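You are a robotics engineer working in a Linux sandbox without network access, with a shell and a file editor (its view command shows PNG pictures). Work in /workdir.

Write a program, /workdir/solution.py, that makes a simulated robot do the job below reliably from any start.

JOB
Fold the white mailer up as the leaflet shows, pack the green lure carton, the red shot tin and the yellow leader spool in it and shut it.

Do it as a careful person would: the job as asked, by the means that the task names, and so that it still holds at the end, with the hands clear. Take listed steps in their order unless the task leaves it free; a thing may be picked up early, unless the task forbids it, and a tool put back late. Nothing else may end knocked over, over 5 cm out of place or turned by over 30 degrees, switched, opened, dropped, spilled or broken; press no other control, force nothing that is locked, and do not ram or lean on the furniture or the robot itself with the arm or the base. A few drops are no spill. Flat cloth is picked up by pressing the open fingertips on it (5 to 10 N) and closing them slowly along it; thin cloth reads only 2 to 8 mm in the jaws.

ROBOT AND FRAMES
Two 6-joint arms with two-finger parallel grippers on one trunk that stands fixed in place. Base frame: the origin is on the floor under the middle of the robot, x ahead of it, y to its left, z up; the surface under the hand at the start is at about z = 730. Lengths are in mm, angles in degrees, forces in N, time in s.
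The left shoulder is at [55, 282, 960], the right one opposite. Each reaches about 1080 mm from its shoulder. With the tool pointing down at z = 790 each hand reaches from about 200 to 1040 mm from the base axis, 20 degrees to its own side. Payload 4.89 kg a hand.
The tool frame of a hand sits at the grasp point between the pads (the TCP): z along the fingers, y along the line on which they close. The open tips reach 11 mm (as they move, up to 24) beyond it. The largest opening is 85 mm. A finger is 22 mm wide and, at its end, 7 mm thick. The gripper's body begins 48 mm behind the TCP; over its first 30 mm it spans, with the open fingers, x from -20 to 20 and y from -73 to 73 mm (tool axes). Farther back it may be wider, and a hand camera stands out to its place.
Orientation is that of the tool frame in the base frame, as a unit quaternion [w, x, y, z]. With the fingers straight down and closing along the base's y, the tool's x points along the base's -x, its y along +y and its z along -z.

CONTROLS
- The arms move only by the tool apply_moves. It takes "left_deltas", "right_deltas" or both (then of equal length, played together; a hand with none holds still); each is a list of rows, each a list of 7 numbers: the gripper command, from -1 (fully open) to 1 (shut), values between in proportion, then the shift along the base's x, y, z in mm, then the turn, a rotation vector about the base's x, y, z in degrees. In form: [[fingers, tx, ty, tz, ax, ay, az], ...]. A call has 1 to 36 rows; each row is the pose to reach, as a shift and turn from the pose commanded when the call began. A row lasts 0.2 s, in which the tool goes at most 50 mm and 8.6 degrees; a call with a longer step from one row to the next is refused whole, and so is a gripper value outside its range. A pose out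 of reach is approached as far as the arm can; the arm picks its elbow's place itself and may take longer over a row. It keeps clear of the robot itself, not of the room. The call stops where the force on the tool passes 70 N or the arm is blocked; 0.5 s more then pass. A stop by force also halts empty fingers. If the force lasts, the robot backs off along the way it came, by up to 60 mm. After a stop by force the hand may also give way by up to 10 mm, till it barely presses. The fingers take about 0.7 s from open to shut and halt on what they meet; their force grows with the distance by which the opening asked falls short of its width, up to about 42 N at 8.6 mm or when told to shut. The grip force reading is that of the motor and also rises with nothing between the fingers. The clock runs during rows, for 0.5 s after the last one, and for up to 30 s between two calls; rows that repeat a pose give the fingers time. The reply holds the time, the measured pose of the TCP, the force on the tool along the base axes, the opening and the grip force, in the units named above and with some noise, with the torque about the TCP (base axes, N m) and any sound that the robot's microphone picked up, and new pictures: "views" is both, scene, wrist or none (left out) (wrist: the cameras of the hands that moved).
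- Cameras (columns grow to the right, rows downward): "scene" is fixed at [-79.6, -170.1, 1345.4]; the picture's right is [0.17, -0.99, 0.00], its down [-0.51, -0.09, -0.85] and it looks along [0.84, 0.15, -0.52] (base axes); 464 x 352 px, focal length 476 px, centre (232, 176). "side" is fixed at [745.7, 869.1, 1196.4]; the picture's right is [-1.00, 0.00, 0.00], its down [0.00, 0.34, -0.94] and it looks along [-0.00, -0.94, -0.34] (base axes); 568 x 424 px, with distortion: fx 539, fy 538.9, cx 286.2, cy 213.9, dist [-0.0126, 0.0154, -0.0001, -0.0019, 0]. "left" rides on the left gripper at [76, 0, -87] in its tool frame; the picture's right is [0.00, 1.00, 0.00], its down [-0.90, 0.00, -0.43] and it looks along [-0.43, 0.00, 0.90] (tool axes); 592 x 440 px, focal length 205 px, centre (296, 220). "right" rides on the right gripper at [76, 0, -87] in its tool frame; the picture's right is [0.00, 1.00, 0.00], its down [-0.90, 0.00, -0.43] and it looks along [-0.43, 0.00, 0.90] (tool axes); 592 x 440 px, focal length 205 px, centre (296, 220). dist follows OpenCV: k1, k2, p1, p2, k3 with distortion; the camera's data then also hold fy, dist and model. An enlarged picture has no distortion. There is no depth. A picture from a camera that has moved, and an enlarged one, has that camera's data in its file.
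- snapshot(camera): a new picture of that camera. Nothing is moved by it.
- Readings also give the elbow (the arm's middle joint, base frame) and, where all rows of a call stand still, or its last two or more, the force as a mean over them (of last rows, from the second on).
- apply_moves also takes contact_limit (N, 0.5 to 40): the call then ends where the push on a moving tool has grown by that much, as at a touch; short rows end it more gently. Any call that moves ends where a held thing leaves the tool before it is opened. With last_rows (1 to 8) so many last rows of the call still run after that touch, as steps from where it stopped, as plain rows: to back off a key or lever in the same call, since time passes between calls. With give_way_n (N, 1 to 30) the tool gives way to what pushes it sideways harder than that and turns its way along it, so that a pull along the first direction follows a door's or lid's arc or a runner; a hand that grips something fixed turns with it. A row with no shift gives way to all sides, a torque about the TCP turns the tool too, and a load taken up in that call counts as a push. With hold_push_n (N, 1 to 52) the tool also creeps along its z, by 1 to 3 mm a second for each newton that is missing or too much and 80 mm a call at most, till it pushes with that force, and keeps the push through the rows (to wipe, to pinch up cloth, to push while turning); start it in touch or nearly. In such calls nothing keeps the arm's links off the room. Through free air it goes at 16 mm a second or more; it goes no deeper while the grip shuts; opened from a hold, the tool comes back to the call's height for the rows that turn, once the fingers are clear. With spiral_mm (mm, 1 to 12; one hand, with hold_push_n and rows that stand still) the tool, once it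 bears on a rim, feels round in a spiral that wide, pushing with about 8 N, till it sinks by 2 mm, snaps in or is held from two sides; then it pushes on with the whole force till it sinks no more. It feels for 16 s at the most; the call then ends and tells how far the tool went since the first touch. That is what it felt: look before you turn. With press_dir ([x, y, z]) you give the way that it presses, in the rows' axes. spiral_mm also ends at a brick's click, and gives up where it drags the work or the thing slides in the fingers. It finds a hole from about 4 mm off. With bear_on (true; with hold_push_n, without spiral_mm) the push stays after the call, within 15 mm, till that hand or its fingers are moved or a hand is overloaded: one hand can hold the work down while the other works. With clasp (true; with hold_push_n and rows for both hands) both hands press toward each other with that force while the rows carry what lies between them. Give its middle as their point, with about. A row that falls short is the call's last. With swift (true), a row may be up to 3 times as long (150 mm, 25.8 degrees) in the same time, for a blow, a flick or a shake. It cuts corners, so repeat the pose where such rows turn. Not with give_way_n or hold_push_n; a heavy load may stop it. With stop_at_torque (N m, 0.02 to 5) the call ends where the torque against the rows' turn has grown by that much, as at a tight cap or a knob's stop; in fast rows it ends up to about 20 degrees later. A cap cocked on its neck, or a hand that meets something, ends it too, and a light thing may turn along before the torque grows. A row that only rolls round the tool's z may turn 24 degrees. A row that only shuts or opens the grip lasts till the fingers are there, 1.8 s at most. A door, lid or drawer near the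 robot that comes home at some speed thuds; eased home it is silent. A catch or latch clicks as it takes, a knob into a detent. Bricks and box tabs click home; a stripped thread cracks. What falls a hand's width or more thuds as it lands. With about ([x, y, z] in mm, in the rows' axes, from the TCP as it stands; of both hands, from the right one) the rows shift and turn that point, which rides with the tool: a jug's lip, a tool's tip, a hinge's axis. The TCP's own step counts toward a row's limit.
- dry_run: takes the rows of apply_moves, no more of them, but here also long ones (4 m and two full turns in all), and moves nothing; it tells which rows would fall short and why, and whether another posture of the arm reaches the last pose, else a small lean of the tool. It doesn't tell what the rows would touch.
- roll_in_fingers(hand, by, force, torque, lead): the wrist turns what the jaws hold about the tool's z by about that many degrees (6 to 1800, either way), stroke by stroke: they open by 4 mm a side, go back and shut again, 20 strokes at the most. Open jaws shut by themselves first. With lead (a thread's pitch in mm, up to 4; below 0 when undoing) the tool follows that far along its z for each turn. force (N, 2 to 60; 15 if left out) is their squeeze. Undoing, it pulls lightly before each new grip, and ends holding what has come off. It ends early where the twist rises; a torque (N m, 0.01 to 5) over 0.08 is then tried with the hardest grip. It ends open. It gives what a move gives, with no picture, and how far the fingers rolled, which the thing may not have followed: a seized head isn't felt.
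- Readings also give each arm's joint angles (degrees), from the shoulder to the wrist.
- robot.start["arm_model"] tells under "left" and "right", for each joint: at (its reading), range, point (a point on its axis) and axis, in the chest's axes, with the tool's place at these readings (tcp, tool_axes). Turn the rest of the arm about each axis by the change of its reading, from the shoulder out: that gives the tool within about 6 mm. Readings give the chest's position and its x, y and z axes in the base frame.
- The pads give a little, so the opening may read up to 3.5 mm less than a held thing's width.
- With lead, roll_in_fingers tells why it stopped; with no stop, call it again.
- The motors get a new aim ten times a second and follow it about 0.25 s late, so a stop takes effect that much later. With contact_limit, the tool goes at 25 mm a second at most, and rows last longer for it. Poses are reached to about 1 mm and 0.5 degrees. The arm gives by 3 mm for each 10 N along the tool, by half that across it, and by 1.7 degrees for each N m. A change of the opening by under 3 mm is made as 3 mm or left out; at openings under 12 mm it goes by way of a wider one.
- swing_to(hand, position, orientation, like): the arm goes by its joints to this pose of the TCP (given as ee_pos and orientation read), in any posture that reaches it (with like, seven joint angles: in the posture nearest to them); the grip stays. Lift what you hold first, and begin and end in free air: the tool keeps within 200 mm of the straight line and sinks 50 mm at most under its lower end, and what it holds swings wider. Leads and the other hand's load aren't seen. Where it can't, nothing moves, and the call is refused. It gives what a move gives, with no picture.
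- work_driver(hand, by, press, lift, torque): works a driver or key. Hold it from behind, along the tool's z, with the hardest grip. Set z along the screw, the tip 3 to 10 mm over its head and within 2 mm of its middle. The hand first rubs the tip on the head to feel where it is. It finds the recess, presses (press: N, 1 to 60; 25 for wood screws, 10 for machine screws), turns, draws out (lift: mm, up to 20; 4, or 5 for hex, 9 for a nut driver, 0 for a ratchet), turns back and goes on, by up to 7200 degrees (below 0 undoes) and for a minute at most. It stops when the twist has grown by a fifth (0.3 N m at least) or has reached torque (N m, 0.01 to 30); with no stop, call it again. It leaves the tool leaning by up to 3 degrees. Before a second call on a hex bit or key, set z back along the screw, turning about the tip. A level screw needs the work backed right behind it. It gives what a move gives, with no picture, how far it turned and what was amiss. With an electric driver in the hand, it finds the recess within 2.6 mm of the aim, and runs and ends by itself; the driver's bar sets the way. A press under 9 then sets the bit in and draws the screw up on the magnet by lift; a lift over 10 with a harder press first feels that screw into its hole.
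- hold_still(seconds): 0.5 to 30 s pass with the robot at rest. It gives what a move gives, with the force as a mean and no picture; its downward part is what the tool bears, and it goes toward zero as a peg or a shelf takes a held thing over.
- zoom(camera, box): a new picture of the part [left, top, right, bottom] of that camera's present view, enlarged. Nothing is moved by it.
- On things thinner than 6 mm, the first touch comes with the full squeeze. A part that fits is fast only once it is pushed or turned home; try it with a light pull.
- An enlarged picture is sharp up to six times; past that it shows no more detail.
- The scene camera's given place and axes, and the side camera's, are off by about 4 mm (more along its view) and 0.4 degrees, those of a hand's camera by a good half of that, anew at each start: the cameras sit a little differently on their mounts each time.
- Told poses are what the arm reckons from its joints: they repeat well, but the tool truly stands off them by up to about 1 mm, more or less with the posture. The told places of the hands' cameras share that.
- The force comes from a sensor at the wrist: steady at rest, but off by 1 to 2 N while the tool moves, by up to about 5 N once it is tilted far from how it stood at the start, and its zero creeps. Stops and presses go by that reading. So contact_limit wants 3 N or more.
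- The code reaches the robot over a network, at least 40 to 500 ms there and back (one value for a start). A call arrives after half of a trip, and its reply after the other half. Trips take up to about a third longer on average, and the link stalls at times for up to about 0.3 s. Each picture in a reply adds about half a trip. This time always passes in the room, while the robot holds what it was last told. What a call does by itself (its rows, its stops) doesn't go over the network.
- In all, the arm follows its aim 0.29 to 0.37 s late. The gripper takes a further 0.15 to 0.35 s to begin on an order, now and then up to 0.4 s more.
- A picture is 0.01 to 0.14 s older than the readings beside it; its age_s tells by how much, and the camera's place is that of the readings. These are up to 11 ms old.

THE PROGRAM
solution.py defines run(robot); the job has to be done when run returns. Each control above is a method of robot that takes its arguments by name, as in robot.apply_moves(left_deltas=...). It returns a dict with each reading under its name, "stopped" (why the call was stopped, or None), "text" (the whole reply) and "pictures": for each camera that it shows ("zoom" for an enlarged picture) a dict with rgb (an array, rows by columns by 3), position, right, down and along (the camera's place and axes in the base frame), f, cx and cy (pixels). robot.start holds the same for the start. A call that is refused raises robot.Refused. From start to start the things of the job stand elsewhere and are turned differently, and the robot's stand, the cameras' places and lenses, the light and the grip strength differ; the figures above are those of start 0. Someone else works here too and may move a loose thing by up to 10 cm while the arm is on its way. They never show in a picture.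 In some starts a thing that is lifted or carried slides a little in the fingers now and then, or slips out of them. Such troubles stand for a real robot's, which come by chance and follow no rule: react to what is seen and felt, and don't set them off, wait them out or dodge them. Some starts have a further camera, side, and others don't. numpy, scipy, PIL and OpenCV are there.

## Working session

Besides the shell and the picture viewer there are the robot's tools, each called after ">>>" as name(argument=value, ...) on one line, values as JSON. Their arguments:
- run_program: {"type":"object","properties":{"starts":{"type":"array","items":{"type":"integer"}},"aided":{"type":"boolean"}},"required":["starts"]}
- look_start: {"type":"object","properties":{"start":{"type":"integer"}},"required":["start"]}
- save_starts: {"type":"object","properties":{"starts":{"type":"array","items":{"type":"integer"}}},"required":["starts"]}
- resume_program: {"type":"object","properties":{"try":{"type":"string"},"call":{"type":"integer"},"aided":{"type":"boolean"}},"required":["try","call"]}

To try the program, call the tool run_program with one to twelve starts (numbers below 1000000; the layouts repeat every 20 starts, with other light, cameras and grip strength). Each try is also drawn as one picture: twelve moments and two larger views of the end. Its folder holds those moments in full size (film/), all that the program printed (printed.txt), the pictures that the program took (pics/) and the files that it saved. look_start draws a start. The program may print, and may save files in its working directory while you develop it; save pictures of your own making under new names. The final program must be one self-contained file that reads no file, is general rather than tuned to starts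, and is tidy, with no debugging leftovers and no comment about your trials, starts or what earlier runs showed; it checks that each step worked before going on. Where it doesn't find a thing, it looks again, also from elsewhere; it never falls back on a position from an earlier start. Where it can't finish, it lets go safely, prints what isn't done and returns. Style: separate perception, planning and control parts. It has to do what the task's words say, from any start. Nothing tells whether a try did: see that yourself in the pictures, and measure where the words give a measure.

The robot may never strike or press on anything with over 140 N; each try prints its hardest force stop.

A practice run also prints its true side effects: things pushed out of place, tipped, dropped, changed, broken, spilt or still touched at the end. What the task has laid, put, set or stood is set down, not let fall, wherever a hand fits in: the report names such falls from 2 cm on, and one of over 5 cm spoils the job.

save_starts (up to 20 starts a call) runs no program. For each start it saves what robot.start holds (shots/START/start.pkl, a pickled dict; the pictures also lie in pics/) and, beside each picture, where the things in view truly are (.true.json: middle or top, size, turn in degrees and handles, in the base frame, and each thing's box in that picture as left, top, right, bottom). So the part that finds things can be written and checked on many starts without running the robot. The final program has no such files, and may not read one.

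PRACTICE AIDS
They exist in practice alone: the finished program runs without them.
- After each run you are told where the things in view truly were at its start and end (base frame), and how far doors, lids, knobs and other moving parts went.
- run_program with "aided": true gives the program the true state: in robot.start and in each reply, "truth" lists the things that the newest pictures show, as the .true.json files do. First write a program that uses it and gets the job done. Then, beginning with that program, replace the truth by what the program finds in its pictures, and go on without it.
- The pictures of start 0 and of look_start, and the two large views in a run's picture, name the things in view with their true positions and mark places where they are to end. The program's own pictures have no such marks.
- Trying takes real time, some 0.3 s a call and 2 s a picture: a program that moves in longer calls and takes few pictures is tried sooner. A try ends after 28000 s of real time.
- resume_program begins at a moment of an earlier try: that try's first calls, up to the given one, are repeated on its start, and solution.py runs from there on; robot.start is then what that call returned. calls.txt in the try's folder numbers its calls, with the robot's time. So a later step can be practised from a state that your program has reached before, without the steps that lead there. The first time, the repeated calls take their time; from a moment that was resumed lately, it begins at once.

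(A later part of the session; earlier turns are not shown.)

View /workdir/tmp/o.jpg

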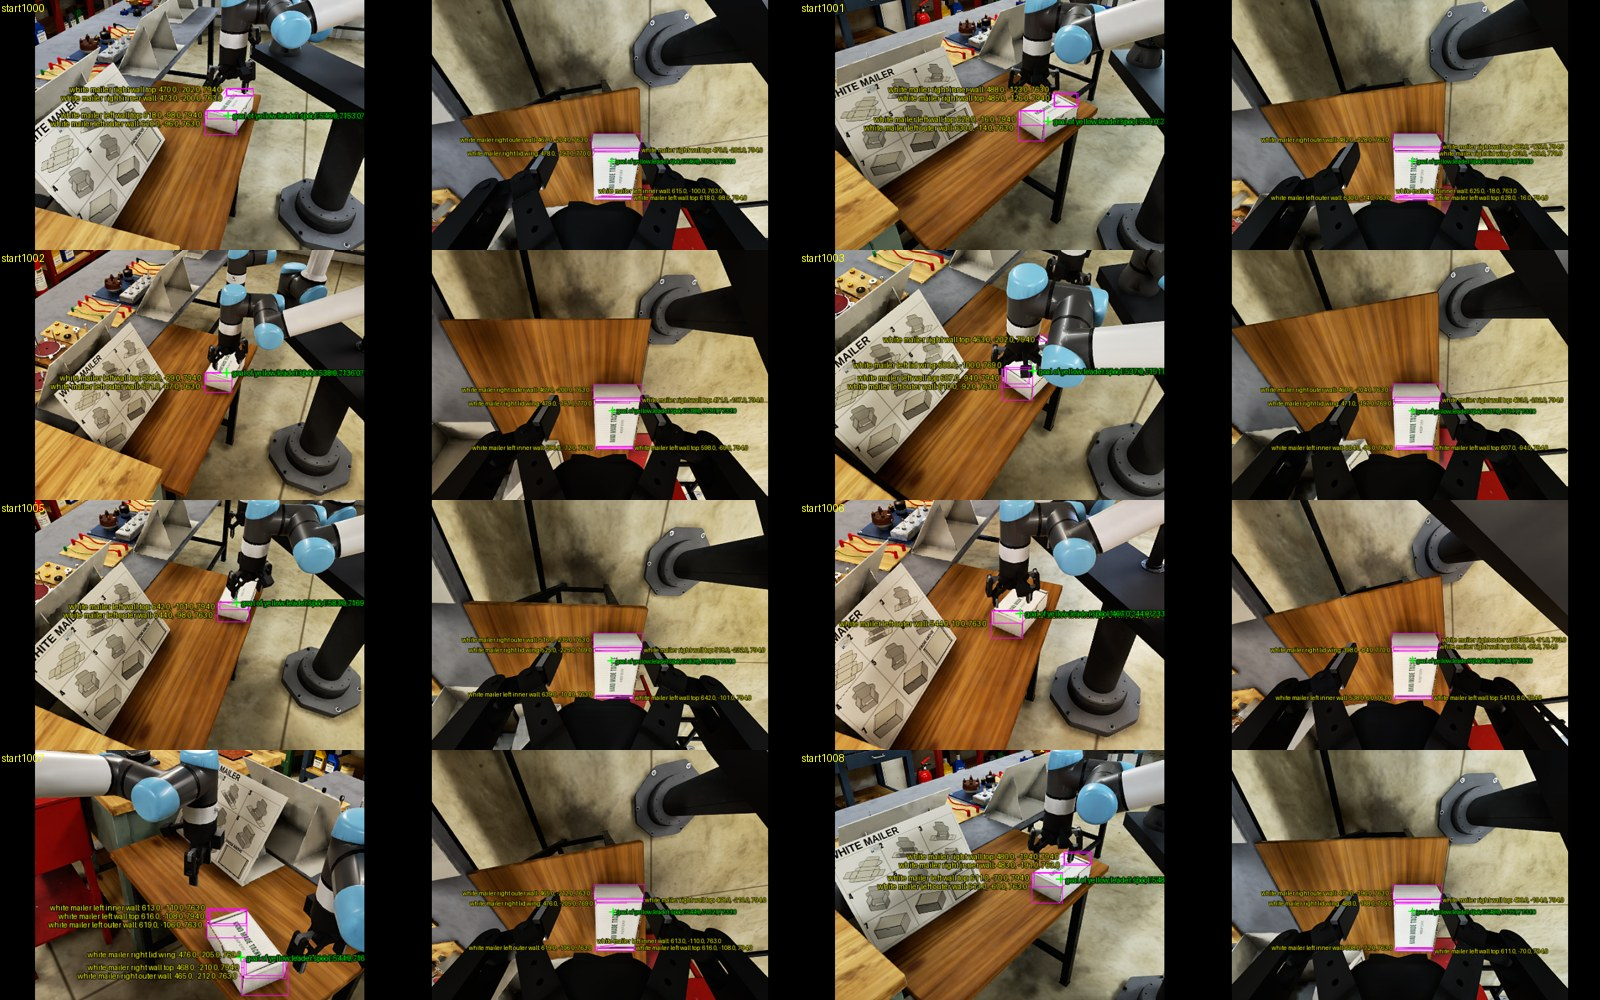

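>>> run_program(starts=[1004,1009,1010,1011,1012,1013,1014,1015,1016,1017,1018,1019], aided=false)

```text
start 1004: the program ran to its end; ended at 369 s after 201 calls; force stops 0; side effects: none; picture: runs/061_start1004/film.png
truly, at the start (base frame, mm): white mailer middle [490.0, -193.0, 731.0], turned -138.0 degrees; green lure carton middle [621.0, 54.0, 738.0], turned -7.0 degrees; white mailer inside top [493.0, -196.0, 733.0], turned -138.0 degrees; red shot tin middle [790.0, 111.0, 738.0], turned -151.0 degrees; yellow leader spool middle [735.0, 223.0, 738.0], turned 47.0 degrees; white mailer back wall middle [549.0, -259.0, 731.0], turned to -0.0 degrees (shut 90.0, open 0.0); white mailer lid middle [606.0, -324.0, 731.0], turned to -0.0 degrees (shut 90.0, open 0.0); white mailer right lid wing middle [528.0, -394.0, 731.0], turned to 0.0 degrees (shut 90.0, open 0.0); white mailer right back ear middle [462.0, -335.0, 731.0], turned to 0.0 degrees (shut 90.0, open 0.0); white mailer tuck flap middle [661.0, -386.0, 731.0], turned to 0.0 degrees (shut 90.0, open 0.0); white mailer left lid wing middle [685.0, -254.0, 731.0], turned to 0.0 degrees (shut 90.0, open 0.0); white mailer left back ear middle [634.0, -182.0, 731.0], turned to 0.0 degrees (shut 90.0, open 0.0); white mailer right outer wall middle [397.0, -277.0, 731.0], turned to -0.0 degrees (shut 90.0, open 0.0); white mailer right wall top middle [371.0, -300.0, 731.0], turned to 0.0 degrees (shut 90.0, open 0.0); white mailer left outer wall middle [583.0, -110.0, 731.0], turned to -0.0 degrees (shut 90.0, open 0.0); white mailer right inner wall middle [345.0, -323.0, 731.0], turned to 0.0 degrees (shut 90.0, open 0.0)
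truly, at the end (base frame, mm): white mailer middle [484.0, -93.0, 731.0], turned -156.0 degrees; green lure carton middle [485.0, -92.0, 741.0], turned 24.0 degrees; white mailer inside top [485.0, -97.0, 733.0], turned -156.0 degrees; red shot tin middle [486.0, -92.0, 758.0], turned -156.0 degrees; yellow leader spool middle [484.0, -93.0, 774.0], turned 71.0 degrees; white mailer left wall top middle [566.0, -56.0, 794.0], turned to 93.7 degrees (shut 90.0, open 0.0); white mailer right wall top middle [401.0, -130.0, 794.0], turned to 92.3 degrees (shut 90.0, open 0.0); white mailer left front ear middle [553.0, -27.0, 762.0], turned to 89.5 degrees (shut 90.0, open 0.0); white mailer left lid wing middle [557.0, -61.0, 769.0], turned to 94.2 degrees (shut 90.0, open 0.0); white mailer left outer wall middle [569.0, -55.0, 763.0], turned to 89.6 degrees (shut 90.0, open 0.0); white mailer left inner wall middle [562.0, -58.0, 763.0], turned to 85.6 degrees (shut 90.0, open 0.0); white mailer right back ear middle [414.0, -158.0, 761.0], turned to 89.5 degrees (shut 90.0, open 0.0); white mailer right outer wall middle [398.0, -132.0, 763.0], turned to 89.6 degrees (shut 90.0, open 0.0); white mailer right lid wing middle [411.0, -127.0, 769.0], turned to 94.1 degrees (shut 90.0, open 0.0); white mailer right inner wall middle [405.0, -129.0, 763.0], turned to 87.0 degrees (shut 90.0, open 0.0); white mailer left back ear middle [578.0, -84.0, 761.0], turned to 89.5 degrees (shut 90.0, open 0.0)
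truly, parts that move: white mailer back wall turns from 90 (shut) to 0 (open) degrees: -0 at the start, -0.1 to 161.9 on the way, 91.2 at the end; white mailer lid turns from 90 (shut) to 0 (open) degrees: -0 at the start, -76.7 to 90.8 on the way, 90.8 at the end; white mailer right lid wing turns from 90 (shut) to 0 (open) degrees: 0 at the start, 0 to 94.4 on the way, 94.1 at the end; white mailer right back ear turns from 90 (shut) to 0 (open) degrees: 0 at the start, -73.5 to 92.2 on the way, 89.5 at the end; white mailer tuck flap turns from 90 (shut) to 0 (open) degrees: 0 at the start, -0.2 to 113.7 on the way, 88.8 at the end; white mailer left lid wing turns from 90 (shut) to 0 (open) degrees: 0 at the start, 0 to 94.6 on the way, 94.2 at the end; white mailer left back ear turns from 90 (shut) to 0 (open) degrees: 0 at the start, -73.5 to 92.1 on the way, 89.5 at the end; white mailer right outer wall turns from 90 (shut) to 0 (open) degrees: -0 at the start, -0 to 90.5 on the way, 89.6 at the end
The mailer is folded, packed and shut.

start 1009: the program ran to its end; ended at 399 s after 212 calls; force stops 0; side effects: none; picture: runs/061_start1009/film.png
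truly, at the start (base frame, mm): white mailer middle [524.0, -110.0, 731.0], turned -129.0 degrees; green lure carton middle [796.0, 165.0, 738.0], turned 24.0 degrees; white mailer inside top [527.0, -112.0, 733.0], turned -129.0 degrees; red shot tin middle [891.0, 283.0, 738.0], turned -89.0 degrees; yellow leader spool middle [842.0, 57.0, 738.0], turned 61.0 degrees; white mailer right lid wing middle [594.0, -301.0, 731.0], turned to 0.0 degrees (shut 90.0, open 0.0); white mailer lid middle [660.0, -219.0, 731.0], turned to -0.0 degrees (shut 90.0, open 0.0); white mailer tuck flap middle [724.0, -271.0, 731.0], turned to -0.0 degrees (shut 90.0, open 0.0); white mailer right back ear middle [519.0, -253.0, 731.0], turned to 0.0 degrees (shut 90.0, open 0.0); white mailer back wall middle [593.0, -165.0, 731.0], turned to -0.0 degrees (shut 90.0, open 0.0); white mailer left lid wing middle [726.0, -138.0, 731.0], turned to 0.0 degrees (shut 90.0, open 0.0); white mailer left inner wall middle [646.0, 41.0, 731.0], turned to 0.0 degrees (shut 90.0, open 0.0); white mailer left back ear middle [664.0, -75.0, 731.0], turned to 0.0 degrees (shut 90.0, open 0.0); white mailer right outer wall middle [445.0, -207.0, 731.0], turned to -0.0 degrees (shut 90.0, open 0.0); white mailer left wall top middle [625.0, 15.0, 731.0], turned to 0.0 degrees (shut 90.0, open 0.0); white mailer right wall top middle [424.0, -234.0, 731.0], turned to -0.0 degrees (shut 90.0, open 0.0)
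truly, at the end (base frame, mm): white mailer middle [532.0, -79.0, 731.0], turned -141.0 degrees; green lure carton middle [532.0, -78.0, 741.0], turned 38.0 degrees; white mailer inside top [534.0, -82.0, 733.0], turned -141.0 degrees; red shot tin middle [531.0, -80.0, 758.0], turned -141.0 degrees; yellow leader spool middle [532.0, -78.0, 774.0], turned 100.0 degrees; white mailer left wall top middle [601.0, -22.0, 794.0], turned to 93.3 degrees (shut 90.0, open 0.0); white mailer right wall top middle [462.0, -136.0, 794.0], turned to 90.5 degrees (shut 90.0, open 0.0); white mailer left front ear middle [581.0, 3.0, 762.0], turned to 89.5 degrees (shut 90.0, open 0.0); white mailer left lid wing middle [594.0, -29.0, 770.0], turned to 94.3 degrees (shut 90.0, open 0.0); white mailer left outer wall middle [604.0, -20.0, 763.0], turned to 89.6 degrees (shut 90.0, open 0.0); white mailer left inner wall middle [598.0, -24.0, 763.0], turned to 86.0 degrees (shut 90.0, open 0.0); white mailer right back ear middle [481.0, -160.0, 761.0], turned to 89.5 degrees (shut 90.0, open 0.0); white mailer right outer wall middle [459.0, -138.0, 763.0], turned to 89.6 degrees (shut 90.0, open 0.0); white mailer right lid wing middle [470.0, -130.0, 769.0], turned to 94.1 degrees (shut 90.0, open 0.0); white mailer right inner wall middle [465.0, -134.0, 763.0], turned to 88.9 degrees (shut 90.0, open 0.0); white mailer left back ear middle [621.0, -46.0, 761.0], turned to 89.5 degrees (shut 90.0, open 0.0)
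truly, parts that move: white mailer right lid wing turns from 90 (shut) to 0 (open) degrees: 0 at the start, 0 to 94.4 on the way, 94.1 at the end; white mailer lid turns from 90 (shut) to 0 (open) degrees: -0 at the start, -76.8 to 90.7 on the way, 90.7 at the end; white mailer tuck flap turns from 90 (shut) to 0 (open) degrees: -0 at the start, -0 to 114 on the way, 88.9 at the end; white mailer right back ear turns from 90 (shut) to 0 (open) degrees: 0 at the start, -73.8 to 91.5 on the way, 89.5 at the end; white mailer back wall turns from 90 (shut) to 0 (open) degrees: -0 at the start, -0.1 to 161.9 on the way, 91.2 at the end; white mailer left lid wing turns from 90 (shut) to 0 (open) degrees: 0 at the start, 0 to 94.7 on the way, 94.3 at the end; white mailer left inner wall turns from 90 (shut) to 0 (open) degrees: 0 at the start, 0 to 106.1 on the way, 86 at the end; white mailer left back ear turns from 90 (shut) to 0 (open) degrees: 0 at the start, -73.8 to 91.9 on the way, 89.5 at the end
Trouble while packing the red shot tin: it slipped from the fingers.
The mailer is folded, packed and shut.

start 1010: the program ran to its end; ended at 436 s after 202 calls; force stops 0; side effects: none; picture: runs/061_start1010/film.png
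truly, at the start (base frame, mm): white mailer middle [560.0, -176.0, 731.0], turned -148.0 degrees; green lure carton middle [661.0, 51.0, 738.0], turned 156.0 degrees; white mailer inside top [562.0, -179.0, 733.0], turned -148.0 degrees; red shot tin middle [877.0, 109.0, 738.0], turned 12.0 degrees; yellow leader spool middle [805.0, 176.0, 738.0], turned 34.0 degrees; white mailer back wall middle [607.0, -250.0, 731.0], turned to -0.0 degrees (shut 90.0, open 0.0); white mailer lid middle [653.0, -323.0, 731.0], turned to -0.0 degrees (shut 90.0, open 0.0); white mailer right lid wing middle [564.0, -380.0, 731.0], turned to 0.0 degrees (shut 90.0, open 0.0); white mailer right back ear middle [509.0, -310.0, 731.0], turned to 0.0 degrees (shut 90.0, open 0.0); white mailer tuck flap middle [697.0, -393.0, 731.0], turned to -0.0 degrees (shut 90.0, open 0.0); white mailer right outer wall middle [454.0, -243.0, 731.0], turned to -0.0 degrees (shut 90.0, open 0.0); white mailer left lid wing middle [742.0, -267.0, 731.0], turned to 0.0 degrees (shut 90.0, open 0.0); white mailer left back ear middle [703.0, -187.0, 731.0], turned to 0.0 degrees (shut 90.0, open 0.0); white mailer right wall top middle [425.0, -261.0, 731.0], turned to 0.0 degrees (shut 90.0, open 0.0); white mailer right inner wall middle [396.0, -280.0, 731.0], turned to 0.0 degrees (shut 90.0, open 0.0); white mailer left outer wall middle [665.0, -109.0, 731.0], turned to -0.0 degrees (shut 90.0, open 0.0)
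truly, at the end (base frame, mm): white mailer middle [512.0, -127.0, 731.0], turned -146.0 degrees; green lure carton middle [513.0, -126.0, 741.0], turned -145.0 degrees; white mailer inside top [514.0, -131.0, 733.0], turned -146.0 degrees; red shot tin middle [513.0, -126.0, 758.0], turned 34.0 degrees; yellow leader spool middle [513.0, -128.0, 774.0], turned 68.0 degrees; white mailer left wall top middle [586.0, -76.0, 794.0], turned to 91.7 degrees (shut 90.0, open 0.0); white mailer right wall top middle [437.0, -178.0, 794.0], turned to 90.4 degrees (shut 90.0, open 0.0); white mailer left front ear middle [568.0, -50.0, 762.0], turned to 89.5 degrees (shut 90.0, open 0.0); white mailer left lid wing middle [579.0, -82.0, 770.0], turned to 94.1 degrees (shut 90.0, open 0.0); white mailer left outer wall middle [589.0, -75.0, 763.0], turned to 89.6 degrees (shut 90.0, open 0.0); white mailer left inner wall middle [583.0, -79.0, 763.0], turned to 87.6 degrees (shut 90.0, open 0.0); white mailer right back ear middle [455.0, -203.0, 761.0], turned to 89.5 degrees (shut 90.0, open 0.0); white mailer right outer wall middle [435.0, -180.0, 763.0], turned to 89.6 degrees (shut 90.0, open 0.0); white mailer right lid wing middle [446.0, -173.0, 770.0], turned to 93.9 degrees (shut 90.0, open 0.0); white mailer right inner wall middle [440.0, -176.0, 763.0], turned to 88.9 degrees (shut 90.0, open 0.0); white mailer left back ear middle [604.0, -102.0, 761.0], turned to 89.5 degrees (shut 90.0, open 0.0)
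truly, parts that move: white mailer back wall turns from 90 (shut) to 0 (open) degrees: -0 at the start, -0 to 161.6 on the way, 91.2 at the end; white mailer lid turns from 90 (shut) to 0 (open) degrees: -0 at the start, -76.8 to 90.4 on the way, 90.4 at the end; white mailer right lid wing turns from 90 (shut) to 0 (open) degrees: 0 at the start, 0 to 94.2 on the way, 93.9 at the end; white mailer right back ear turns from 90 (shut) to 0 (open) degrees: 0 at the start, -73.3 to 92.8 on the way, 89.5 at the end; white mailer tuck flap turns from 90 (shut) to 0 (open) degrees: -0 at the start, -0 to 117 on the way, 89.3 at the end; white mailer right outer wall turns from 90 (shut) to 0 (open) degrees: -0 at the start, -0 to 90.5 on the way, 89.6 at the end; white mailer left lid wing turns from 90 (shut) to 0 (open) degrees: 0 at the start, 0 to 94.4 on the way, 94.1 at the end; white mailer left back ear turns from 90 (shut) to 0 (open) degrees: 0 at the start, -73.3 to 92.3 on the way, 89.5 at the end
The mailer is folded, packed and shut.

start 1011: the program ran to its end; ended at 396 s after 201 calls; force stops 0; side effects: none; picture: runs/061_start1011/film.png
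truly, at the start (base frame, mm): white mailer middle [607.0, -209.0, 731.0], turned -155.0 degrees; green lure carton middle [774.0, 14.0, 738.0], turned -100.0 degrees; white mailer inside top [609.0, -212.0, 733.0], turned -155.0 degrees; red shot tin middle [856.0, 138.0, 738.0], turned 104.0 degrees; yellow leader spool middle [942.0, 86.0, 738.0], turned 101.0 degrees; white mailer lid middle [682.0, -367.0, 731.0], turned to -0.0 degrees (shut 90.0, open 0.0); white mailer left lid wing middle [777.0, -322.0, 731.0], turned to 0.0 degrees (shut 90.0, open 0.0); white mailer tuck flap middle [717.0, -442.0, 731.0], turned to -0.0 degrees (shut 90.0, open 0.0); white mailer back wall middle [645.0, -289.0, 731.0], turned to -0.0 degrees (shut 90.0, open 0.0); white mailer left back ear middle [748.0, -238.0, 731.0], turned to 0.0 degrees (shut 90.0, open 0.0); white mailer right lid wing middle [586.0, -412.0, 731.0], turned to 0.0 degrees (shut 90.0, open 0.0); white mailer right back ear middle [540.0, -336.0, 731.0], turned to 0.0 degrees (shut 90.0, open 0.0); white mailer left outer wall middle [721.0, -156.0, 731.0], turned to -0.0 degrees (shut 90.0, open 0.0); white mailer left wall top middle [752.0, -141.0, 731.0], turned to 0.0 degrees (shut 90.0, open 0.0); white mailer right outer wall middle [494.0, -262.0, 731.0], turned to -0.0 degrees (shut 90.0, open 0.0); white mailer left inner wall middle [783.0, -126.0, 731.0], turned to 0.0 degrees (shut 90.0, open 0.0)
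truly, at the end (base frame, mm): white mailer middle [564.0, -172.0, 731.0], turned -138.0 degrees; green lure carton middle [562.0, -171.0, 741.0], turned -138.0 degrees; white mailer inside top [567.0, -175.0, 733.0], turned -138.0 degrees; red shot tin middle [564.0, -170.0, 758.0], turned 41.0 degrees; yellow leader spool middle [560.0, -173.0, 774.0], turned -37.0 degrees; white mailer left wall top middle [631.0, -112.0, 794.0], turned to 93.5 degrees (shut 90.0, open 0.0); white mailer right wall top middle [497.0, -233.0, 794.0], turned to 91.2 degrees (shut 90.0, open 0.0); white mailer left front ear middle [610.0, -88.0, 762.0], turned to 89.5 degrees (shut 90.0, open 0.0); white mailer left lid wing middle [624.0, -119.0, 770.0], turned to 94.1 degrees (shut 90.0, open 0.0); white mailer left outer wall middle [634.0, -110.0, 763.0], turned to 89.6 degrees (shut 90.0, open 0.0); white mailer left inner wall middle [628.0, -115.0, 763.0], turned to 85.9 degrees (shut 90.0, open 0.0); white mailer right back ear middle [518.0, -256.0, 761.0], turned to 89.5 degrees (shut 90.0, open 0.0); white mailer right outer wall middle [495.0, -235.0, 763.0], turned to 89.6 degrees (shut 90.0, open 0.0); white mailer right lid wing middle [505.0, -226.0, 770.0], turned to 93.9 degrees (shut 90.0, open 0.0); white mailer left back ear middle [652.0, -135.0, 761.0], turned to 89.5 degrees (shut 90.0, open 0.0); white mailer right inner wall middle [500.0, -230.0, 763.0], turned to 88.1 degrees (shut 90.0, open 0.0)
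truly, parts that move: white mailer lid turns from 90 (shut) to 0 (open) degrees: -0 at the start, -76.6 to 89.8 on the way, 89.8 at the end; white mailer left lid wing turns from 90 (shut) to 0 (open) degrees: 0 at the start, 0 to 94.5 on the way, 94.1 at the end; white mailer tuck flap turns from 90 (shut) to 0 (open) degrees: -0 at the start, -0.9 to 114.4 on the way, 89.9 at the end; white mailer back wall turns from 90 (shut) to 0 (open) degrees: -0 at the start, -0.1 to 161.5 on the way, 91.1 at the end; white mailer left back ear turns from 90 (shut) to 0 (open) degrees: 0 at the start, -72.4 to 91.9 on the way, 89.5 at the end; white mailer right lid wing turns from 90 (shut) to 0 (open) degrees: 0 at the start, 0 to 94.1 on the way, 93.9 at the end; white mailer right back ear turns from 90 (shut) to 0 (open) degrees: 0 at the start, -72.4 to 92.8 on the way, 89.5 at the end; white mailer left outer wall turns from 90 (shut) to 0 (open) degrees: -0 at the start, -0 to 90.4 on the way, 89.6 at the end
The mailer is folded, packed and shut.

start 1012: the program ran to its end; ended at 432 s after 198 calls; force stops 0; side effects: none; picture: runs/061_start1012/film.png
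truly, at the start (base frame, mm): white mailer middle [458.0, -162.0, 731.0], turned -127.0 degrees; green lure carton middle [697.0, 87.0, 738.0], turned -16.0 degrees; white mailer inside top [461.0, -164.0, 733.0], turned -127.0 degrees; red shot tin middle [750.0, -27.0, 738.0], turned 144.0 degrees; yellow leader spool middle [833.0, 61.0, 738.0], turned 64.0 degrees; white mailer tuck flap middle [663.0, -317.0, 731.0], turned to -0.0 degrees (shut 90.0, open 0.0); white mailer lid middle [597.0, -267.0, 731.0], turned to -0.0 degrees (shut 90.0, open 0.0); white mailer right lid wing middle [534.0, -352.0, 731.0], turned to 0.0 degrees (shut 90.0, open 0.0); white mailer left lid wing middle [661.0, -184.0, 731.0], turned to 0.0 degrees (shut 90.0, open 0.0); white mailer back wall middle [528.0, -215.0, 731.0], turned to -0.0 degrees (shut 90.0, open 0.0); white mailer right back ear middle [458.0, -306.0, 731.0], turned to 0.0 degrees (shut 90.0, open 0.0); white mailer left inner wall middle [575.0, -7.0, 731.0], turned to 0.0 degrees (shut 90.0, open 0.0); white mailer left back ear middle [597.0, -123.0, 731.0], turned to 0.0 degrees (shut 90.0, open 0.0); white mailer left wall top middle [555.0, -35.0, 731.0], turned to 0.0 degrees (shut 90.0, open 0.0); leaflet middle [1005.0, -305.0, 863.0], turned 45.0 degrees; white mailer left outer wall middle [534.0, -62.0, 731.0], turned to -0.0 degrees (shut 90.0, open 0.0)
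truly, at the end (base frame, mm): white mailer middle [504.0, -115.0, 731.0], turned -147.0 degrees; green lure carton middle [504.0, -114.0, 741.0], turned 33.0 degrees; white mailer inside top [506.0, -119.0, 733.0], turned -147.0 degrees; red shot tin middle [502.0, -115.0, 758.0], turned -147.0 degrees; yellow leader spool middle [505.0, -113.0, 774.0], turned 96.0 degrees; white mailer left wall top middle [579.0, -66.0, 794.0], turned to 93.1 degrees (shut 90.0, open 0.0); white mailer right wall top middle [428.0, -165.0, 794.0], turned to 91.5 degrees (shut 90.0, open 0.0); white mailer left front ear middle [562.0, -39.0, 762.0], turned to 89.5 degrees (shut 90.0, open 0.0); white mailer left lid wing middle [571.0, -72.0, 770.0], turned to 94.2 degrees (shut 90.0, open 0.0); white mailer left outer wall middle [582.0, -64.0, 763.0], turned to 89.6 degrees (shut 90.0, open 0.0); white mailer left inner wall middle [576.0, -68.0, 763.0], turned to 86.2 degrees (shut 90.0, open 0.0); white mailer right back ear middle [445.0, -190.0, 761.0], turned to 89.5 degrees (shut 90.0, open 0.0); white mailer right outer wall middle [425.0, -166.0, 763.0], turned to 89.6 degrees (shut 90.0, open 0.0); white mailer right lid wing middle [437.0, -160.0, 770.0], turned to 93.9 degrees (shut 90.0, open 0.0); white mailer left back ear middle [596.0, -92.0, 761.0], turned to 89.5 degrees (shut 90.0, open 0.0); white mailer right inner wall middle [431.0, -163.0, 763.0], turned to 87.9 degrees (shut 90.0, open 0.0)
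truly, parts that move: white mailer tuck flap turns from 90 (shut) to 0 (open) degrees: -0 at the start, -0 to 113.4 on the way, 89.2 at the end; white mailer lid turns from 90 (shut) to 0 (open) degrees: -0 at the start, -77 to 90.4 on the way, 90.4 at the end; white mailer right lid wing turns from 90 (shut) to 0 (open) degrees: 0 at the start, 0 to 94.2 on the way, 93.9 at the end; white mailer left lid wing turns from 90 (shut) to 0 (open) degrees: 0 at the start, 0 to 94.6 on the way, 94.2 at the end; white mailer back wall turns from 90 (shut) to 0 (open) degrees: -0 at the start, -0 to 161.9 on the way, 91.2 at the end; white mailer right back ear turns from 90 (shut) to 0 (open) degrees: 0 at the start, -73.8 to 92.3 on the way, 89.5 at the end; white mailer left inner wall turns from 90 (shut) to 0 (open) degrees: 0 at the start, 0 to 105.4 on the way, 86.2 at the end; white mailer left back ear turns from 90 (shut) to 0 (open) degrees: 0 at the start, -73.8 to 91.5 on the way, 89.5 at the end
The mailer is folded, packed and shut.

start 1013: the program ran to its end; ended at 413 s after 221 calls; force stops 0; side effects: none; picture: runs/061_start1013/film.png
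truly, at the start (base frame, mm): white mailer middle [610.0, -49.0, 731.0], turned -146.0 degrees; green lure carton middle [904.0, 83.0, 738.0], turned 41.0 degrees; white mailer inside top [612.0, -53.0, 733.0], turned -146.0 degrees; red shot tin middle [937.0, 296.0, 738.0], turned 56.0 degrees; yellow leader spool middle [870.0, 205.0, 738.0], turned -94.0 degrees; white mailer right lid wing middle [621.0, -253.0, 731.0], turned to 0.0 degrees (shut 90.0, open 0.0); white mailer right back ear middle [564.0, -186.0, 731.0], turned to 0.0 degrees (shut 90.0, open 0.0); white mailer lid middle [708.0, -193.0, 731.0], turned to -0.0 degrees (shut 90.0, open 0.0); white mailer back wall middle [659.0, -122.0, 731.0], turned to -0.0 degrees (shut 90.0, open 0.0); white mailer right outer wall middle [506.0, -120.0, 731.0], turned to -0.0 degrees (shut 90.0, open 0.0); white mailer right wall top middle [478.0, -140.0, 731.0], turned to 0.0 degrees (shut 90.0, open 0.0); white mailer tuck flap middle [755.0, -262.0, 731.0], turned to -0.0 degrees (shut 90.0, open 0.0); white mailer right inner wall middle [449.0, -159.0, 731.0], turned to 0.0 degrees (shut 90.0, open 0.0); white mailer left lid wing middle [795.0, -134.0, 731.0], turned to 0.0 degrees (shut 90.0, open 0.0); white mailer left front ear middle [656.0, 87.0, 731.0], turned to -0.0 degrees (shut 90.0, open 0.0); white mailer left back ear middle [753.0, -56.0, 731.0], turned to 0.0 degrees (shut 90.0, open 0.0)
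truly, at the end (base frame, mm): white mailer middle [600.0, -38.0, 731.0], turned -145.0 degrees; green lure carton middle [597.0, -40.0, 741.0], turned -145.0 degrees; white mailer inside top [603.0, -42.0, 733.0], turned -145.0 degrees; red shot tin middle [601.0, -37.0, 758.0], turned -145.0 degrees; yellow leader spool middle [602.0, -37.0, 774.0], turned -17.0 degrees; white mailer left wall top middle [674.0, 13.0, 794.0], turned to 93.3 degrees (shut 90.0, open 0.0); white mailer right wall top middle [526.0, -90.0, 794.0], turned to 92.0 degrees (shut 90.0, open 0.0); white mailer left front ear middle [656.0, 39.0, 762.0], turned to 89.5 degrees (shut 90.0, open 0.0); white mailer left lid wing middle [667.0, 7.0, 769.0], turned to 94.1 degrees (shut 90.0, open 0.0); white mailer left outer wall middle [677.0, 15.0, 763.0], turned to 89.6 degrees (shut 90.0, open 0.0); white mailer left inner wall middle [671.0, 11.0, 763.0], turned to 86.1 degrees (shut 90.0, open 0.0); white mailer right back ear middle [544.0, -115.0, 761.0], turned to 89.5 degrees (shut 90.0, open 0.0); white mailer right outer wall middle [524.0, -92.0, 763.0], turned to 89.6 degrees (shut 90.0, open 0.0); white mailer right lid wing middle [535.0, -85.0, 769.0], turned to 94.0 degrees (shut 90.0, open 0.0); white mailer left back ear middle [692.0, -12.0, 761.0], turned to 89.5 degrees (shut 90.0, open 0.0); white mailer right inner wall middle [530.0, -88.0, 763.0], turned to 87.3 degrees (shut 90.0, open 0.0)
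truly, parts that move: white mailer right lid wing turns from 90 (shut) to 0 (open) degrees: 0 at the start, 0 to 94.4 on the way, 94 at the end; white mailer right back ear turns from 90 (shut) to 0 (open) degrees: 0 at the start, -76.3 to 93.1 on the way, 89.5 at the end; white mailer lid turns from 90 (shut) to 0 (open) degrees: -0 at the start, -77.8 to 90.8 on the way, 90.8 at the end; white mailer back wall turns from 90 (shut) to 0 (open) degrees: -0 at the start, -0.1 to 162.5 on the way, 91.2 at the end; white mailer right outer wall turns from 90 (shut) to 0 (open) degrees: -0 at the start, -0 to 90.4 on the way, 89.6 at the end; white mailer right wall top turns from 90 (shut) to 0 (open) degrees: 0 at the start, 0 to 98.4 on the way, 92 at the end; white mailer tuck flap turns from 90 (shut) to 0 (open) degrees: -0 at the start, -0 to 116.7 on the way, 88.8 at the end; white mailer right inner wall turns from 90 (shut) to 0 (open) degrees: 0 at the start, 0 to 107.5 on the way, 87.3 at the end
Trouble while packing the yellow leader spool: it slipped from the fingers.
The mailer is folded, packed and shut.

start 1014: the program ran to its end; ended at 383 s after 205 calls; force stops 0; side effects: none; picture: runs/061_start1014/film.png
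truly, at the start (base frame, mm): white mailer middle [618.0, -161.0, 731.0], turned -135.0 degrees; green lure carton middle [806.0, 38.0, 738.0], turned 153.0 degrees; white mailer inside top [620.0, -163.0, 733.0], turned -135.0 degrees; red shot tin middle [847.0, 122.0, 738.0], turned 144.0 degrees; yellow leader spool middle [879.0, 205.0, 738.0], turned 151.0 degrees; white mailer back wall middle [680.0, -222.0, 731.0], turned to -0.0 degrees (shut 90.0, open 0.0); white mailer lid middle [742.0, -283.0, 731.0], turned to -0.0 degrees (shut 90.0, open 0.0); white mailer right back ear middle [599.0, -303.0, 731.0], turned to 0.0 degrees (shut 90.0, open 0.0); white mailer right lid wing middle [668.0, -358.0, 731.0], turned to 0.0 degrees (shut 90.0, open 0.0); white mailer left lid wing middle [816.0, -208.0, 731.0], turned to 0.0 degrees (shut 90.0, open 0.0); white mailer left back ear middle [760.0, -139.0, 731.0], turned to 0.0 degrees (shut 90.0, open 0.0); white mailer tuck flap middle [801.0, -341.0, 731.0], turned to -0.0 degrees (shut 90.0, open 0.0); white mailer right outer wall middle [530.0, -250.0, 731.0], turned to -0.0 degrees (shut 90.0, open 0.0); white mailer left outer wall middle [705.0, -72.0, 731.0], turned to -0.0 degrees (shut 90.0, open 0.0); white mailer right wall top middle [506.0, -275.0, 731.0], turned to 0.0 degrees (shut 90.0, open 0.0); white mailer front wall middle [555.0, -99.0, 731.0], turned to 0.0 degrees (shut 90.0, open 0.0)
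truly, at the end (base frame, mm): white mailer middle [598.0, -76.0, 731.0], turned -138.0 degrees; green lure carton middle [598.0, -76.0, 741.0], turned -138.0 degrees; white mailer inside top [601.0, -79.0, 733.0], turned -138.0 degrees; red shot tin middle [598.0, -77.0, 758.0], turned 42.0 degrees; yellow leader spool middle [598.0, -76.0, 774.0], turned -166.0 degrees; white mailer left wall top middle [665.0, -16.0, 794.0], turned to 93.5 degrees (shut 90.0, open 0.0); white mailer right wall top middle [531.0, -136.0, 794.0], turned to 91.4 degrees (shut 90.0, open 0.0); white mailer left front ear middle [644.0, 8.0, 762.0], turned to 89.5 degrees (shut 90.0, open 0.0); white mailer left lid wing middle [658.0, -23.0, 770.0], turned to 94.2 degrees (shut 90.0, open 0.0); white mailer left outer wall middle [668.0, -13.0, 763.0], turned to 89.6 degrees (shut 90.0, open 0.0); white mailer left inner wall middle [662.0, -18.0, 763.0], turned to 85.8 degrees (shut 90.0, open 0.0); white mailer right back ear middle [552.0, -159.0, 761.0], turned to 89.5 degrees (shut 90.0, open 0.0); white mailer right outer wall middle [529.0, -138.0, 763.0], turned to 89.6 degrees (shut 90.0, open 0.0); white mailer right lid wing middle [539.0, -130.0, 770.0], turned to 93.9 degrees (shut 90.0, open 0.0); white mailer left back ear middle [686.0, -39.0, 761.0], turned to 89.5 degrees (shut 90.0, open 0.0); white mailer right inner wall middle [534.0, -134.0, 763.0], turned to 88.0 degrees (shut 90.0, open 0.0)
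truly, parts that move: white mailer back wall turns from 90 (shut) to 0 (open) degrees: -0 at the start, -0.1 to 162.3 on the way, 91.1 at the end; white mailer lid turns from 90 (shut) to 0 (open) degrees: -0 at the start, -77.5 to 90.3 on the way, 90.3 at the end; white mailer right back ear turns from 90 (shut) to 0 (open) degrees: 0 at the start, -76 to 90.7 on the way, 89.5 at the end; white mailer right lid wing turns from 90 (shut) to 0 (open) degrees: 0 at the start, 0 to 94.1 on the way, 93.9 at the end; white mailer left lid wing turns from 90 (shut) to 0 (open) degrees: 0 at the start, 0 to 94.6 on the way, 94.2 at the end; white mailer left back ear turns from 90 (shut) to 0 (open) degrees: 0 at the start, -76 to 92.2 on the way, 89.5 at the end; white mailer tuck flap turns from 90 (shut) to 0 (open) degrees: -0 at the start, -0.4 to 114.4 on the way, 89.3 at the end; white mailer right outer wall turns from 90 (shut) to 0 (open) degrees: -0 at the start, -0 to 90.4 on the way, 89.6 at the end
The mailer is folded, packed and shut.

start 1015: the program ran to its end; ended at 396 s after 203 calls; force stops 0; side effects: none; picture: runs/061_start1015/film.png
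truly, at the start (base frame, mm): white mailer middle [605.0, -158.0, 731.0], turned -129.0 degrees; green lure carton middle [818.0, 83.0, 738.0], turned -118.0 degrees; white mailer inside top [608.0, -160.0, 733.0], turned -129.0 degrees; red shot tin middle [981.0, 131.0, 738.0], turned 88.0 degrees; yellow leader spool middle [861.0, 208.0, 738.0], turned 68.0 degrees; white mailer right back ear middle [601.0, -302.0, 731.0], turned to 0.0 degrees (shut 90.0, open 0.0); white mailer right wall top middle [506.0, -283.0, 731.0], turned to 0.0 degrees (shut 90.0, open 0.0); white mailer right outer wall middle [527.0, -256.0, 731.0], turned to -0.0 degrees (shut 90.0, open 0.0); white mailer right inner wall middle [484.0, -310.0, 731.0], turned to 0.0 degrees (shut 90.0, open 0.0); white mailer right lid wing middle [676.0, -349.0, 731.0], turned to 0.0 degrees (shut 90.0, open 0.0); white mailer back wall middle [674.0, -213.0, 731.0], turned to -0.0 degrees (shut 90.0, open 0.0); white mailer right front ear middle [466.0, -194.0, 731.0], turned to -0.0 degrees (shut 90.0, open 0.0); white mailer lid middle [742.0, -266.0, 731.0], turned to -0.0 degrees (shut 90.0, open 0.0); white mailer left front ear middle [609.0, -14.0, 731.0], turned to -0.0 degrees (shut 90.0, open 0.0); white mailer front wall middle [537.0, -103.0, 731.0], turned to 0.0 degrees (shut 90.0, open 0.0); white mailer tuck flap middle [806.0, -318.0, 731.0], turned to -0.0 degrees (shut 90.0, open 0.0)
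truly, at the end (base frame, mm): white mailer middle [563.0, -110.0, 731.0], turned -137.0 degrees; green lure carton middle [563.0, -109.0, 741.0], turned -138.0 degrees; white mailer inside top [566.0, -113.0, 733.0], turned -137.0 degrees; red shot tin middle [562.0, -108.0, 758.0], turned 44.0 degrees; yellow leader spool middle [563.0, -109.0, 774.0], turned 115.0 degrees; white mailer left wall top middle [629.0, -49.0, 794.0], turned to 93.3 degrees (shut 90.0, open 0.0); white mailer right wall top middle [497.0, -171.0, 794.0], turned to 92.5 degrees (shut 90.0, open 0.0); white mailer left front ear middle [608.0, -25.0, 762.0], turned to 89.5 degrees (shut 90.0, open 0.0); white mailer left lid wing middle [623.0, -56.0, 769.0], turned to 94.2 degrees (shut 90.0, open 0.0); white mailer left outer wall middle [632.0, -46.0, 763.0], turned to 89.6 degrees (shut 90.0, open 0.0); white mailer left inner wall middle [627.0, -51.0, 763.0], turned to 86.0 degrees (shut 90.0, open 0.0); white mailer right back ear middle [518.0, -194.0, 761.0], turned to 89.5 degrees (shut 90.0, open 0.0); white mailer right outer wall middle [495.0, -173.0, 763.0], turned to 89.6 degrees (shut 90.0, open 0.0); white mailer right lid wing middle [505.0, -165.0, 769.0], turned to 93.8 degrees (shut 90.0, open 0.0); white mailer left back ear middle [650.0, -71.0, 761.0], turned to 89.5 degrees (shut 90.0, open 0.0); white mailer right inner wall middle [500.0, -169.0, 763.0], turned to 86.8 degrees (shut 90.0, open 0.0)
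truly, parts that move: white mailer right back ear turns from 90 (shut) to 0 (open) degrees: 0 at the start, -76.1 to 91.3 on the way, 89.5 at the end; white mailer right wall top turns from 90 (shut) to 0 (open) degrees: 0 at the start, 0 to 98.7 on the way, 92.5 at the end; white mailer right outer wall turns from 90 (shut) to 0 (open) degrees: -0 at the start, -0 to 90.4 on the way, 89.6 at the end; white mailer right inner wall turns from 90 (shut) to 0 (open) degrees: 0 at the start, 0 to 107.6 on the way, 86.8 at the end; white mailer right lid wing turns from 90 (shut) to 0 (open) degrees: 0 at the start, 0 to 94 on the way, 93.8 at the end; white mailer back wall turns from 90 (shut) to 0 (open) degrees: -0 at the start, -0.1 to 162.4 on the way, 91.2 at the end; white mailer right front ear turns from 90 (shut) to 0 (open) degrees: -0 at the start, -0 to 91.6 on the way, 89.5 at the end; white mailer lid turns from 90 (shut) to 0 (open) degrees: -0 at the start, -77.5 to 90.8 on the way, 90.8 at the end
The mailer is folded, packed and shut.

start 1016: the program ran to its end; ended at 427 s after 209 calls; force stops 0; side effects: none; picture: runs/061_start1016/film.png
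truly, at the start (base frame, mm): white mailer middle [498.0, -184.0, 731.0], turned -158.0 degrees; green lure carton middle [610.0, 15.0, 738.0], turned -131.0 degrees; white mailer inside top [499.0, -188.0, 733.0], turned -158.0 degrees; red shot tin middle [722.0, 102.0, 738.0], turned 96.0 degrees; yellow leader spool middle [762.0, -38.0, 738.0], turned 145.0 degrees; white mailer left lid wing middle [661.0, -306.0, 731.0], turned to 0.0 degrees (shut 90.0, open 0.0); white mailer tuck flap middle [595.0, -423.0, 731.0], turned to -0.0 degrees (shut 90.0, open 0.0); white mailer lid middle [564.0, -346.0, 731.0], turned to -0.0 degrees (shut 90.0, open 0.0); white mailer left back ear middle [637.0, -221.0, 731.0], turned to 0.0 degrees (shut 90.0, open 0.0); white mailer back wall middle [531.0, -266.0, 731.0], turned to -0.0 degrees (shut 90.0, open 0.0); white mailer right lid wing middle [467.0, -386.0, 731.0], turned to 0.0 degrees (shut 90.0, open 0.0); leaflet middle [970.0, -341.0, 863.0], turned 45.0 degrees; white mailer left outer wall middle [614.0, -137.0, 731.0], turned to -0.0 degrees (shut 90.0, open 0.0); white mailer left wall top middle [646.0, -124.0, 731.0], turned to 0.0 degrees (shut 90.0, open 0.0); leaflet middle [887.0, -121.0, 863.0], turned -134.0 degrees; white mailer right back ear middle [424.0, -308.0, 731.0], turned to 0.0 degrees (shut 90.0, open 0.0)
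truly, at the end (base frame, mm): white mailer middle [506.0, -120.0, 731.0], turned -140.0 degrees; green lure carton middle [507.0, -120.0, 741.0], turned -140.0 degrees; white mailer inside top [509.0, -123.0, 733.0], turned -140.0 degrees; red shot tin middle [505.0, -121.0, 758.0], turned 42.0 degrees; yellow leader spool middle [507.0, -120.0, 774.0], turned -175.0 degrees; white mailer left wall top middle [575.0, -62.0, 794.0], turned to 93.2 degrees (shut 90.0, open 0.0); white mailer right wall top middle [437.0, -178.0, 794.0], turned to 90.9 degrees (shut 90.0, open 0.0); white mailer left front ear middle [555.0, -38.0, 762.0], turned to 89.5 degrees (shut 90.0, open 0.0); white mailer left lid wing middle [568.0, -69.0, 770.0], turned to 94.2 degrees (shut 90.0, open 0.0); white mailer left outer wall middle [578.0, -60.0, 763.0], turned to 89.6 degrees (shut 90.0, open 0.0); white mailer left inner wall middle [572.0, -65.0, 763.0], turned to 86.2 degrees (shut 90.0, open 0.0); white mailer right back ear middle [457.0, -202.0, 761.0], turned to 89.5 degrees (shut 90.0, open 0.0); white mailer right outer wall middle [434.0, -180.0, 763.0], turned to 89.6 degrees (shut 90.0, open 0.0); white mailer right lid wing middle [445.0, -172.0, 770.0], turned to 94.1 degrees (shut 90.0, open 0.0); white mailer left back ear middle [595.0, -86.0, 761.0], turned to 89.5 degrees (shut 90.0, open 0.0); white mailer right inner wall middle [440.0, -176.0, 763.0], turned to 88.5 degrees (shut 90.0, open 0.0)
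truly, parts that move: white mailer left lid wing turns from 90 (shut) to 0 (open) degrees: 0 at the start, 0 to 94.7 on the way, 94.2 at the end; white mailer tuck flap turns from 90 (shut) to 0 (open) degrees: -0 at the start, -0 to 110.9 on the way, 89.1 at the end; white mailer lid turns from 90 (shut) to 0 (open) degrees: -0 at the start, -76.6 to 90.6 on the way, 90.6 at the end; white mailer left back ear turns from 90 (shut) to 0 (open) degrees: 0 at the start, -73.6 to 92.6 on the way, 89.5 at the end; white mailer back wall turns from 90 (shut) to 0 (open) degrees: -0 at the start, -0.1 to 161.8 on the way, 91.2 at the end; white mailer right lid wing turns from 90 (shut) to 0 (open) degrees: 0 at the start, 0 to 94.3 on the way, 94.1 at the end; white mailer left outer wall turns from 90 (shut) to 0 (open) degrees: -0 at the start, -0 to 90.4 on the way, 89.6 at the end; white mailer left wall top turns from 90 (shut) to 0 (open) degrees: 0 at the start, -0.9 to 94.9 on the way, 93.2 at the end
The mailer is folded, packed and shut.

start 1017: the program ran to its end; ended at 376 s after 202 calls; force stops 0; side effects: none; picture: runs/061_start1017/film.png
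truly, at the start (base frame, mm): white mailer middle [523.0, -174.0, 731.0], turned -132.0 degrees; green lure carton middle [794.0, -34.0, 738.0], turned -55.0 degrees; white mailer inside top [526.0, -177.0, 733.0], turned -132.0 degrees; red shot tin middle [855.0, 63.0, 738.0], turned 169.0 degrees; yellow leader spool middle [825.0, 154.0, 738.0], turned -43.0 degrees; white mailer tuck flap middle [715.0, -344.0, 731.0], turned to -0.0 degrees (shut 90.0, open 0.0); white mailer lid middle [653.0, -290.0, 731.0], turned to -0.0 degrees (shut 90.0, open 0.0); white mailer right lid wing middle [584.0, -369.0, 731.0], turned to 0.0 degrees (shut 90.0, open 0.0); white mailer left lid wing middle [723.0, -211.0, 731.0], turned to 0.0 degrees (shut 90.0, open 0.0); white mailer back wall middle [589.0, -232.0, 731.0], turned to -0.0 degrees (shut 90.0, open 0.0); white mailer right back ear middle [511.0, -317.0, 731.0], turned to 0.0 degrees (shut 90.0, open 0.0); white mailer left back ear middle [664.0, -145.0, 731.0], turned to 0.0 degrees (shut 90.0, open 0.0); white mailer right outer wall middle [440.0, -267.0, 731.0], turned to -0.0 degrees (shut 90.0, open 0.0); white mailer left inner wall middle [652.0, -29.0, 731.0], turned to 0.0 degrees (shut 90.0, open 0.0); white mailer right wall top middle [417.0, -293.0, 731.0], turned to 0.0 degrees (shut 90.0, open 0.0); white mailer right inner wall middle [394.0, -319.0, 731.0], turned to 0.0 degrees (shut 90.0, open 0.0)
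truly, at the end (base frame, mm): white mailer middle [554.0, -131.0, 731.0], turned -143.0 degrees; green lure carton middle [552.0, -131.0, 741.0], turned -144.0 degrees; white mailer inside top [557.0, -135.0, 733.0], turned -143.0 degrees; red shot tin middle [556.0, -129.0, 758.0], turned -143.0 degrees; yellow leader spool middle [555.0, -130.0, 774.0], turned -6.0 degrees; white mailer left wall top middle [626.0, -77.0, 794.0], turned to 93.3 degrees (shut 90.0, open 0.0); white mailer right wall top middle [482.0, -186.0, 794.0], turned to 91.6 degrees (shut 90.0, open 0.0); white mailer left front ear middle [607.0, -52.0, 762.0], turned to 89.5 degrees (shut 90.0, open 0.0); white mailer left lid wing middle [619.0, -84.0, 770.0], turned to 94.1 degrees (shut 90.0, open 0.0); white mailer left outer wall middle [629.0, -75.0, 763.0], turned to 89.6 degrees (shut 90.0, open 0.0); white mailer left inner wall middle [623.0, -80.0, 763.0], turned to 86.0 degrees (shut 90.0, open 0.0); white mailer right back ear middle [500.0, -210.0, 761.0], turned to 89.5 degrees (shut 90.0, open 0.0); white mailer right outer wall middle [479.0, -188.0, 763.0], turned to 89.6 degrees (shut 90.0, open 0.0); white mailer right lid wing middle [490.0, -180.0, 770.0], turned to 94.0 degrees (shut 90.0, open 0.0); white mailer left back ear middle [645.0, -102.0, 761.0], turned to 89.5 degrees (shut 90.0, open 0.0); white mailer right inner wall middle [485.0, -183.0, 763.0], turned to 87.7 degrees (shut 90.0, open 0.0)
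truly, parts that move: white mailer tuck flap turns from 90 (shut) to 0 (open) degrees: -0 at the start, -0 to 113 on the way, 89.4 at the end; white mailer lid turns from 90 (shut) to 0 (open) degrees: -0 at the start, -77.5 to 90.2 on the way, 90.2 at the end; white mailer right lid wing turns from 90 (shut) to 0 (open) degrees: 0 at the start, 0 to 94.2 on the way, 94 at the end; white mailer left lid wing turns from 90 (shut) to 0 (open) degrees: 0 at the start, 0 to 94.5 on the way, 94.1 at the end; white mailer back wall turns from 90 (shut) to 0 (open) degrees: -0 at the start, -0.1 to 162.5 on the way, 91.2 at the end; white mailer right back ear turns from 90 (shut) to 0 (open) degrees: 0 at the start, -76.2 to 92.3 on the way, 89.5 at the end; white mailer left back ear turns from 90 (shut) to 0 (open) degrees: 0 at the start, -76.2 to 92 on the way, 89.5 at the end; white mailer right outer wall turns from 90 (shut) to 0 (open) degrees: -0 at the start, -0 to 90.4 on the way, 89.6 at the end
The mailer is folded, packed and shut.

start 1018: the program ran to its end; ended at 541 s after 275 calls; force stops 0; side effects: none; picture: runs/061_start1018/film.png
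truly, at the start (base frame, mm): white mailer middle [362.0, 234.0, 731.0], turned -104.0 degrees; green lure carton middle [320.0, 570.0, 738.0], turned 169.0 degrees; white mailer inside top [366.0, 233.0, 733.0], turned -104.0 degrees; red shot tin middle [433.0, 619.0, 738.0], turned -45.0 degrees; yellow leader spool middle [316.0, 650.0, 738.0], turned 95.0 degrees; white mailer right lid wing middle [507.0, 90.0, 731.0], turned to 0.0 degrees (shut 90.0, open 0.0); white mailer tuck flap middle [612.0, 173.0, 731.0], turned to -0.0 degrees (shut 90.0, open 0.0); white mailer lid middle [532.0, 193.0, 731.0], turned to -0.0 degrees (shut 90.0, open 0.0); white mailer right back ear middle [419.0, 102.0, 731.0], turned to 0.0 degrees (shut 90.0, open 0.0); white mailer back wall middle [448.0, 213.0, 731.0], turned to -0.0 degrees (shut 90.0, open 0.0); white mailer right outer wall middle [332.0, 113.0, 731.0], turned to -0.0 degrees (shut 90.0, open 0.0); white mailer right wall top middle [324.0, 79.0, 731.0], turned to 0.0 degrees (shut 90.0, open 0.0); white mailer right inner wall middle [316.0, 46.0, 731.0], turned to 0.0 degrees (shut 90.0, open 0.0); white mailer left lid wing middle [557.0, 295.0, 731.0], turned to 0.0 degrees (shut 90.0, open 0.0); arbor press ram middle [560.0, 1150.0, 1047.0], slid to 55.6 (shut 0.0, open 56.0); white mailer left back ear middle [474.0, 325.0, 731.0], turned to 0.0 degrees (shut 90.0, open 0.0)
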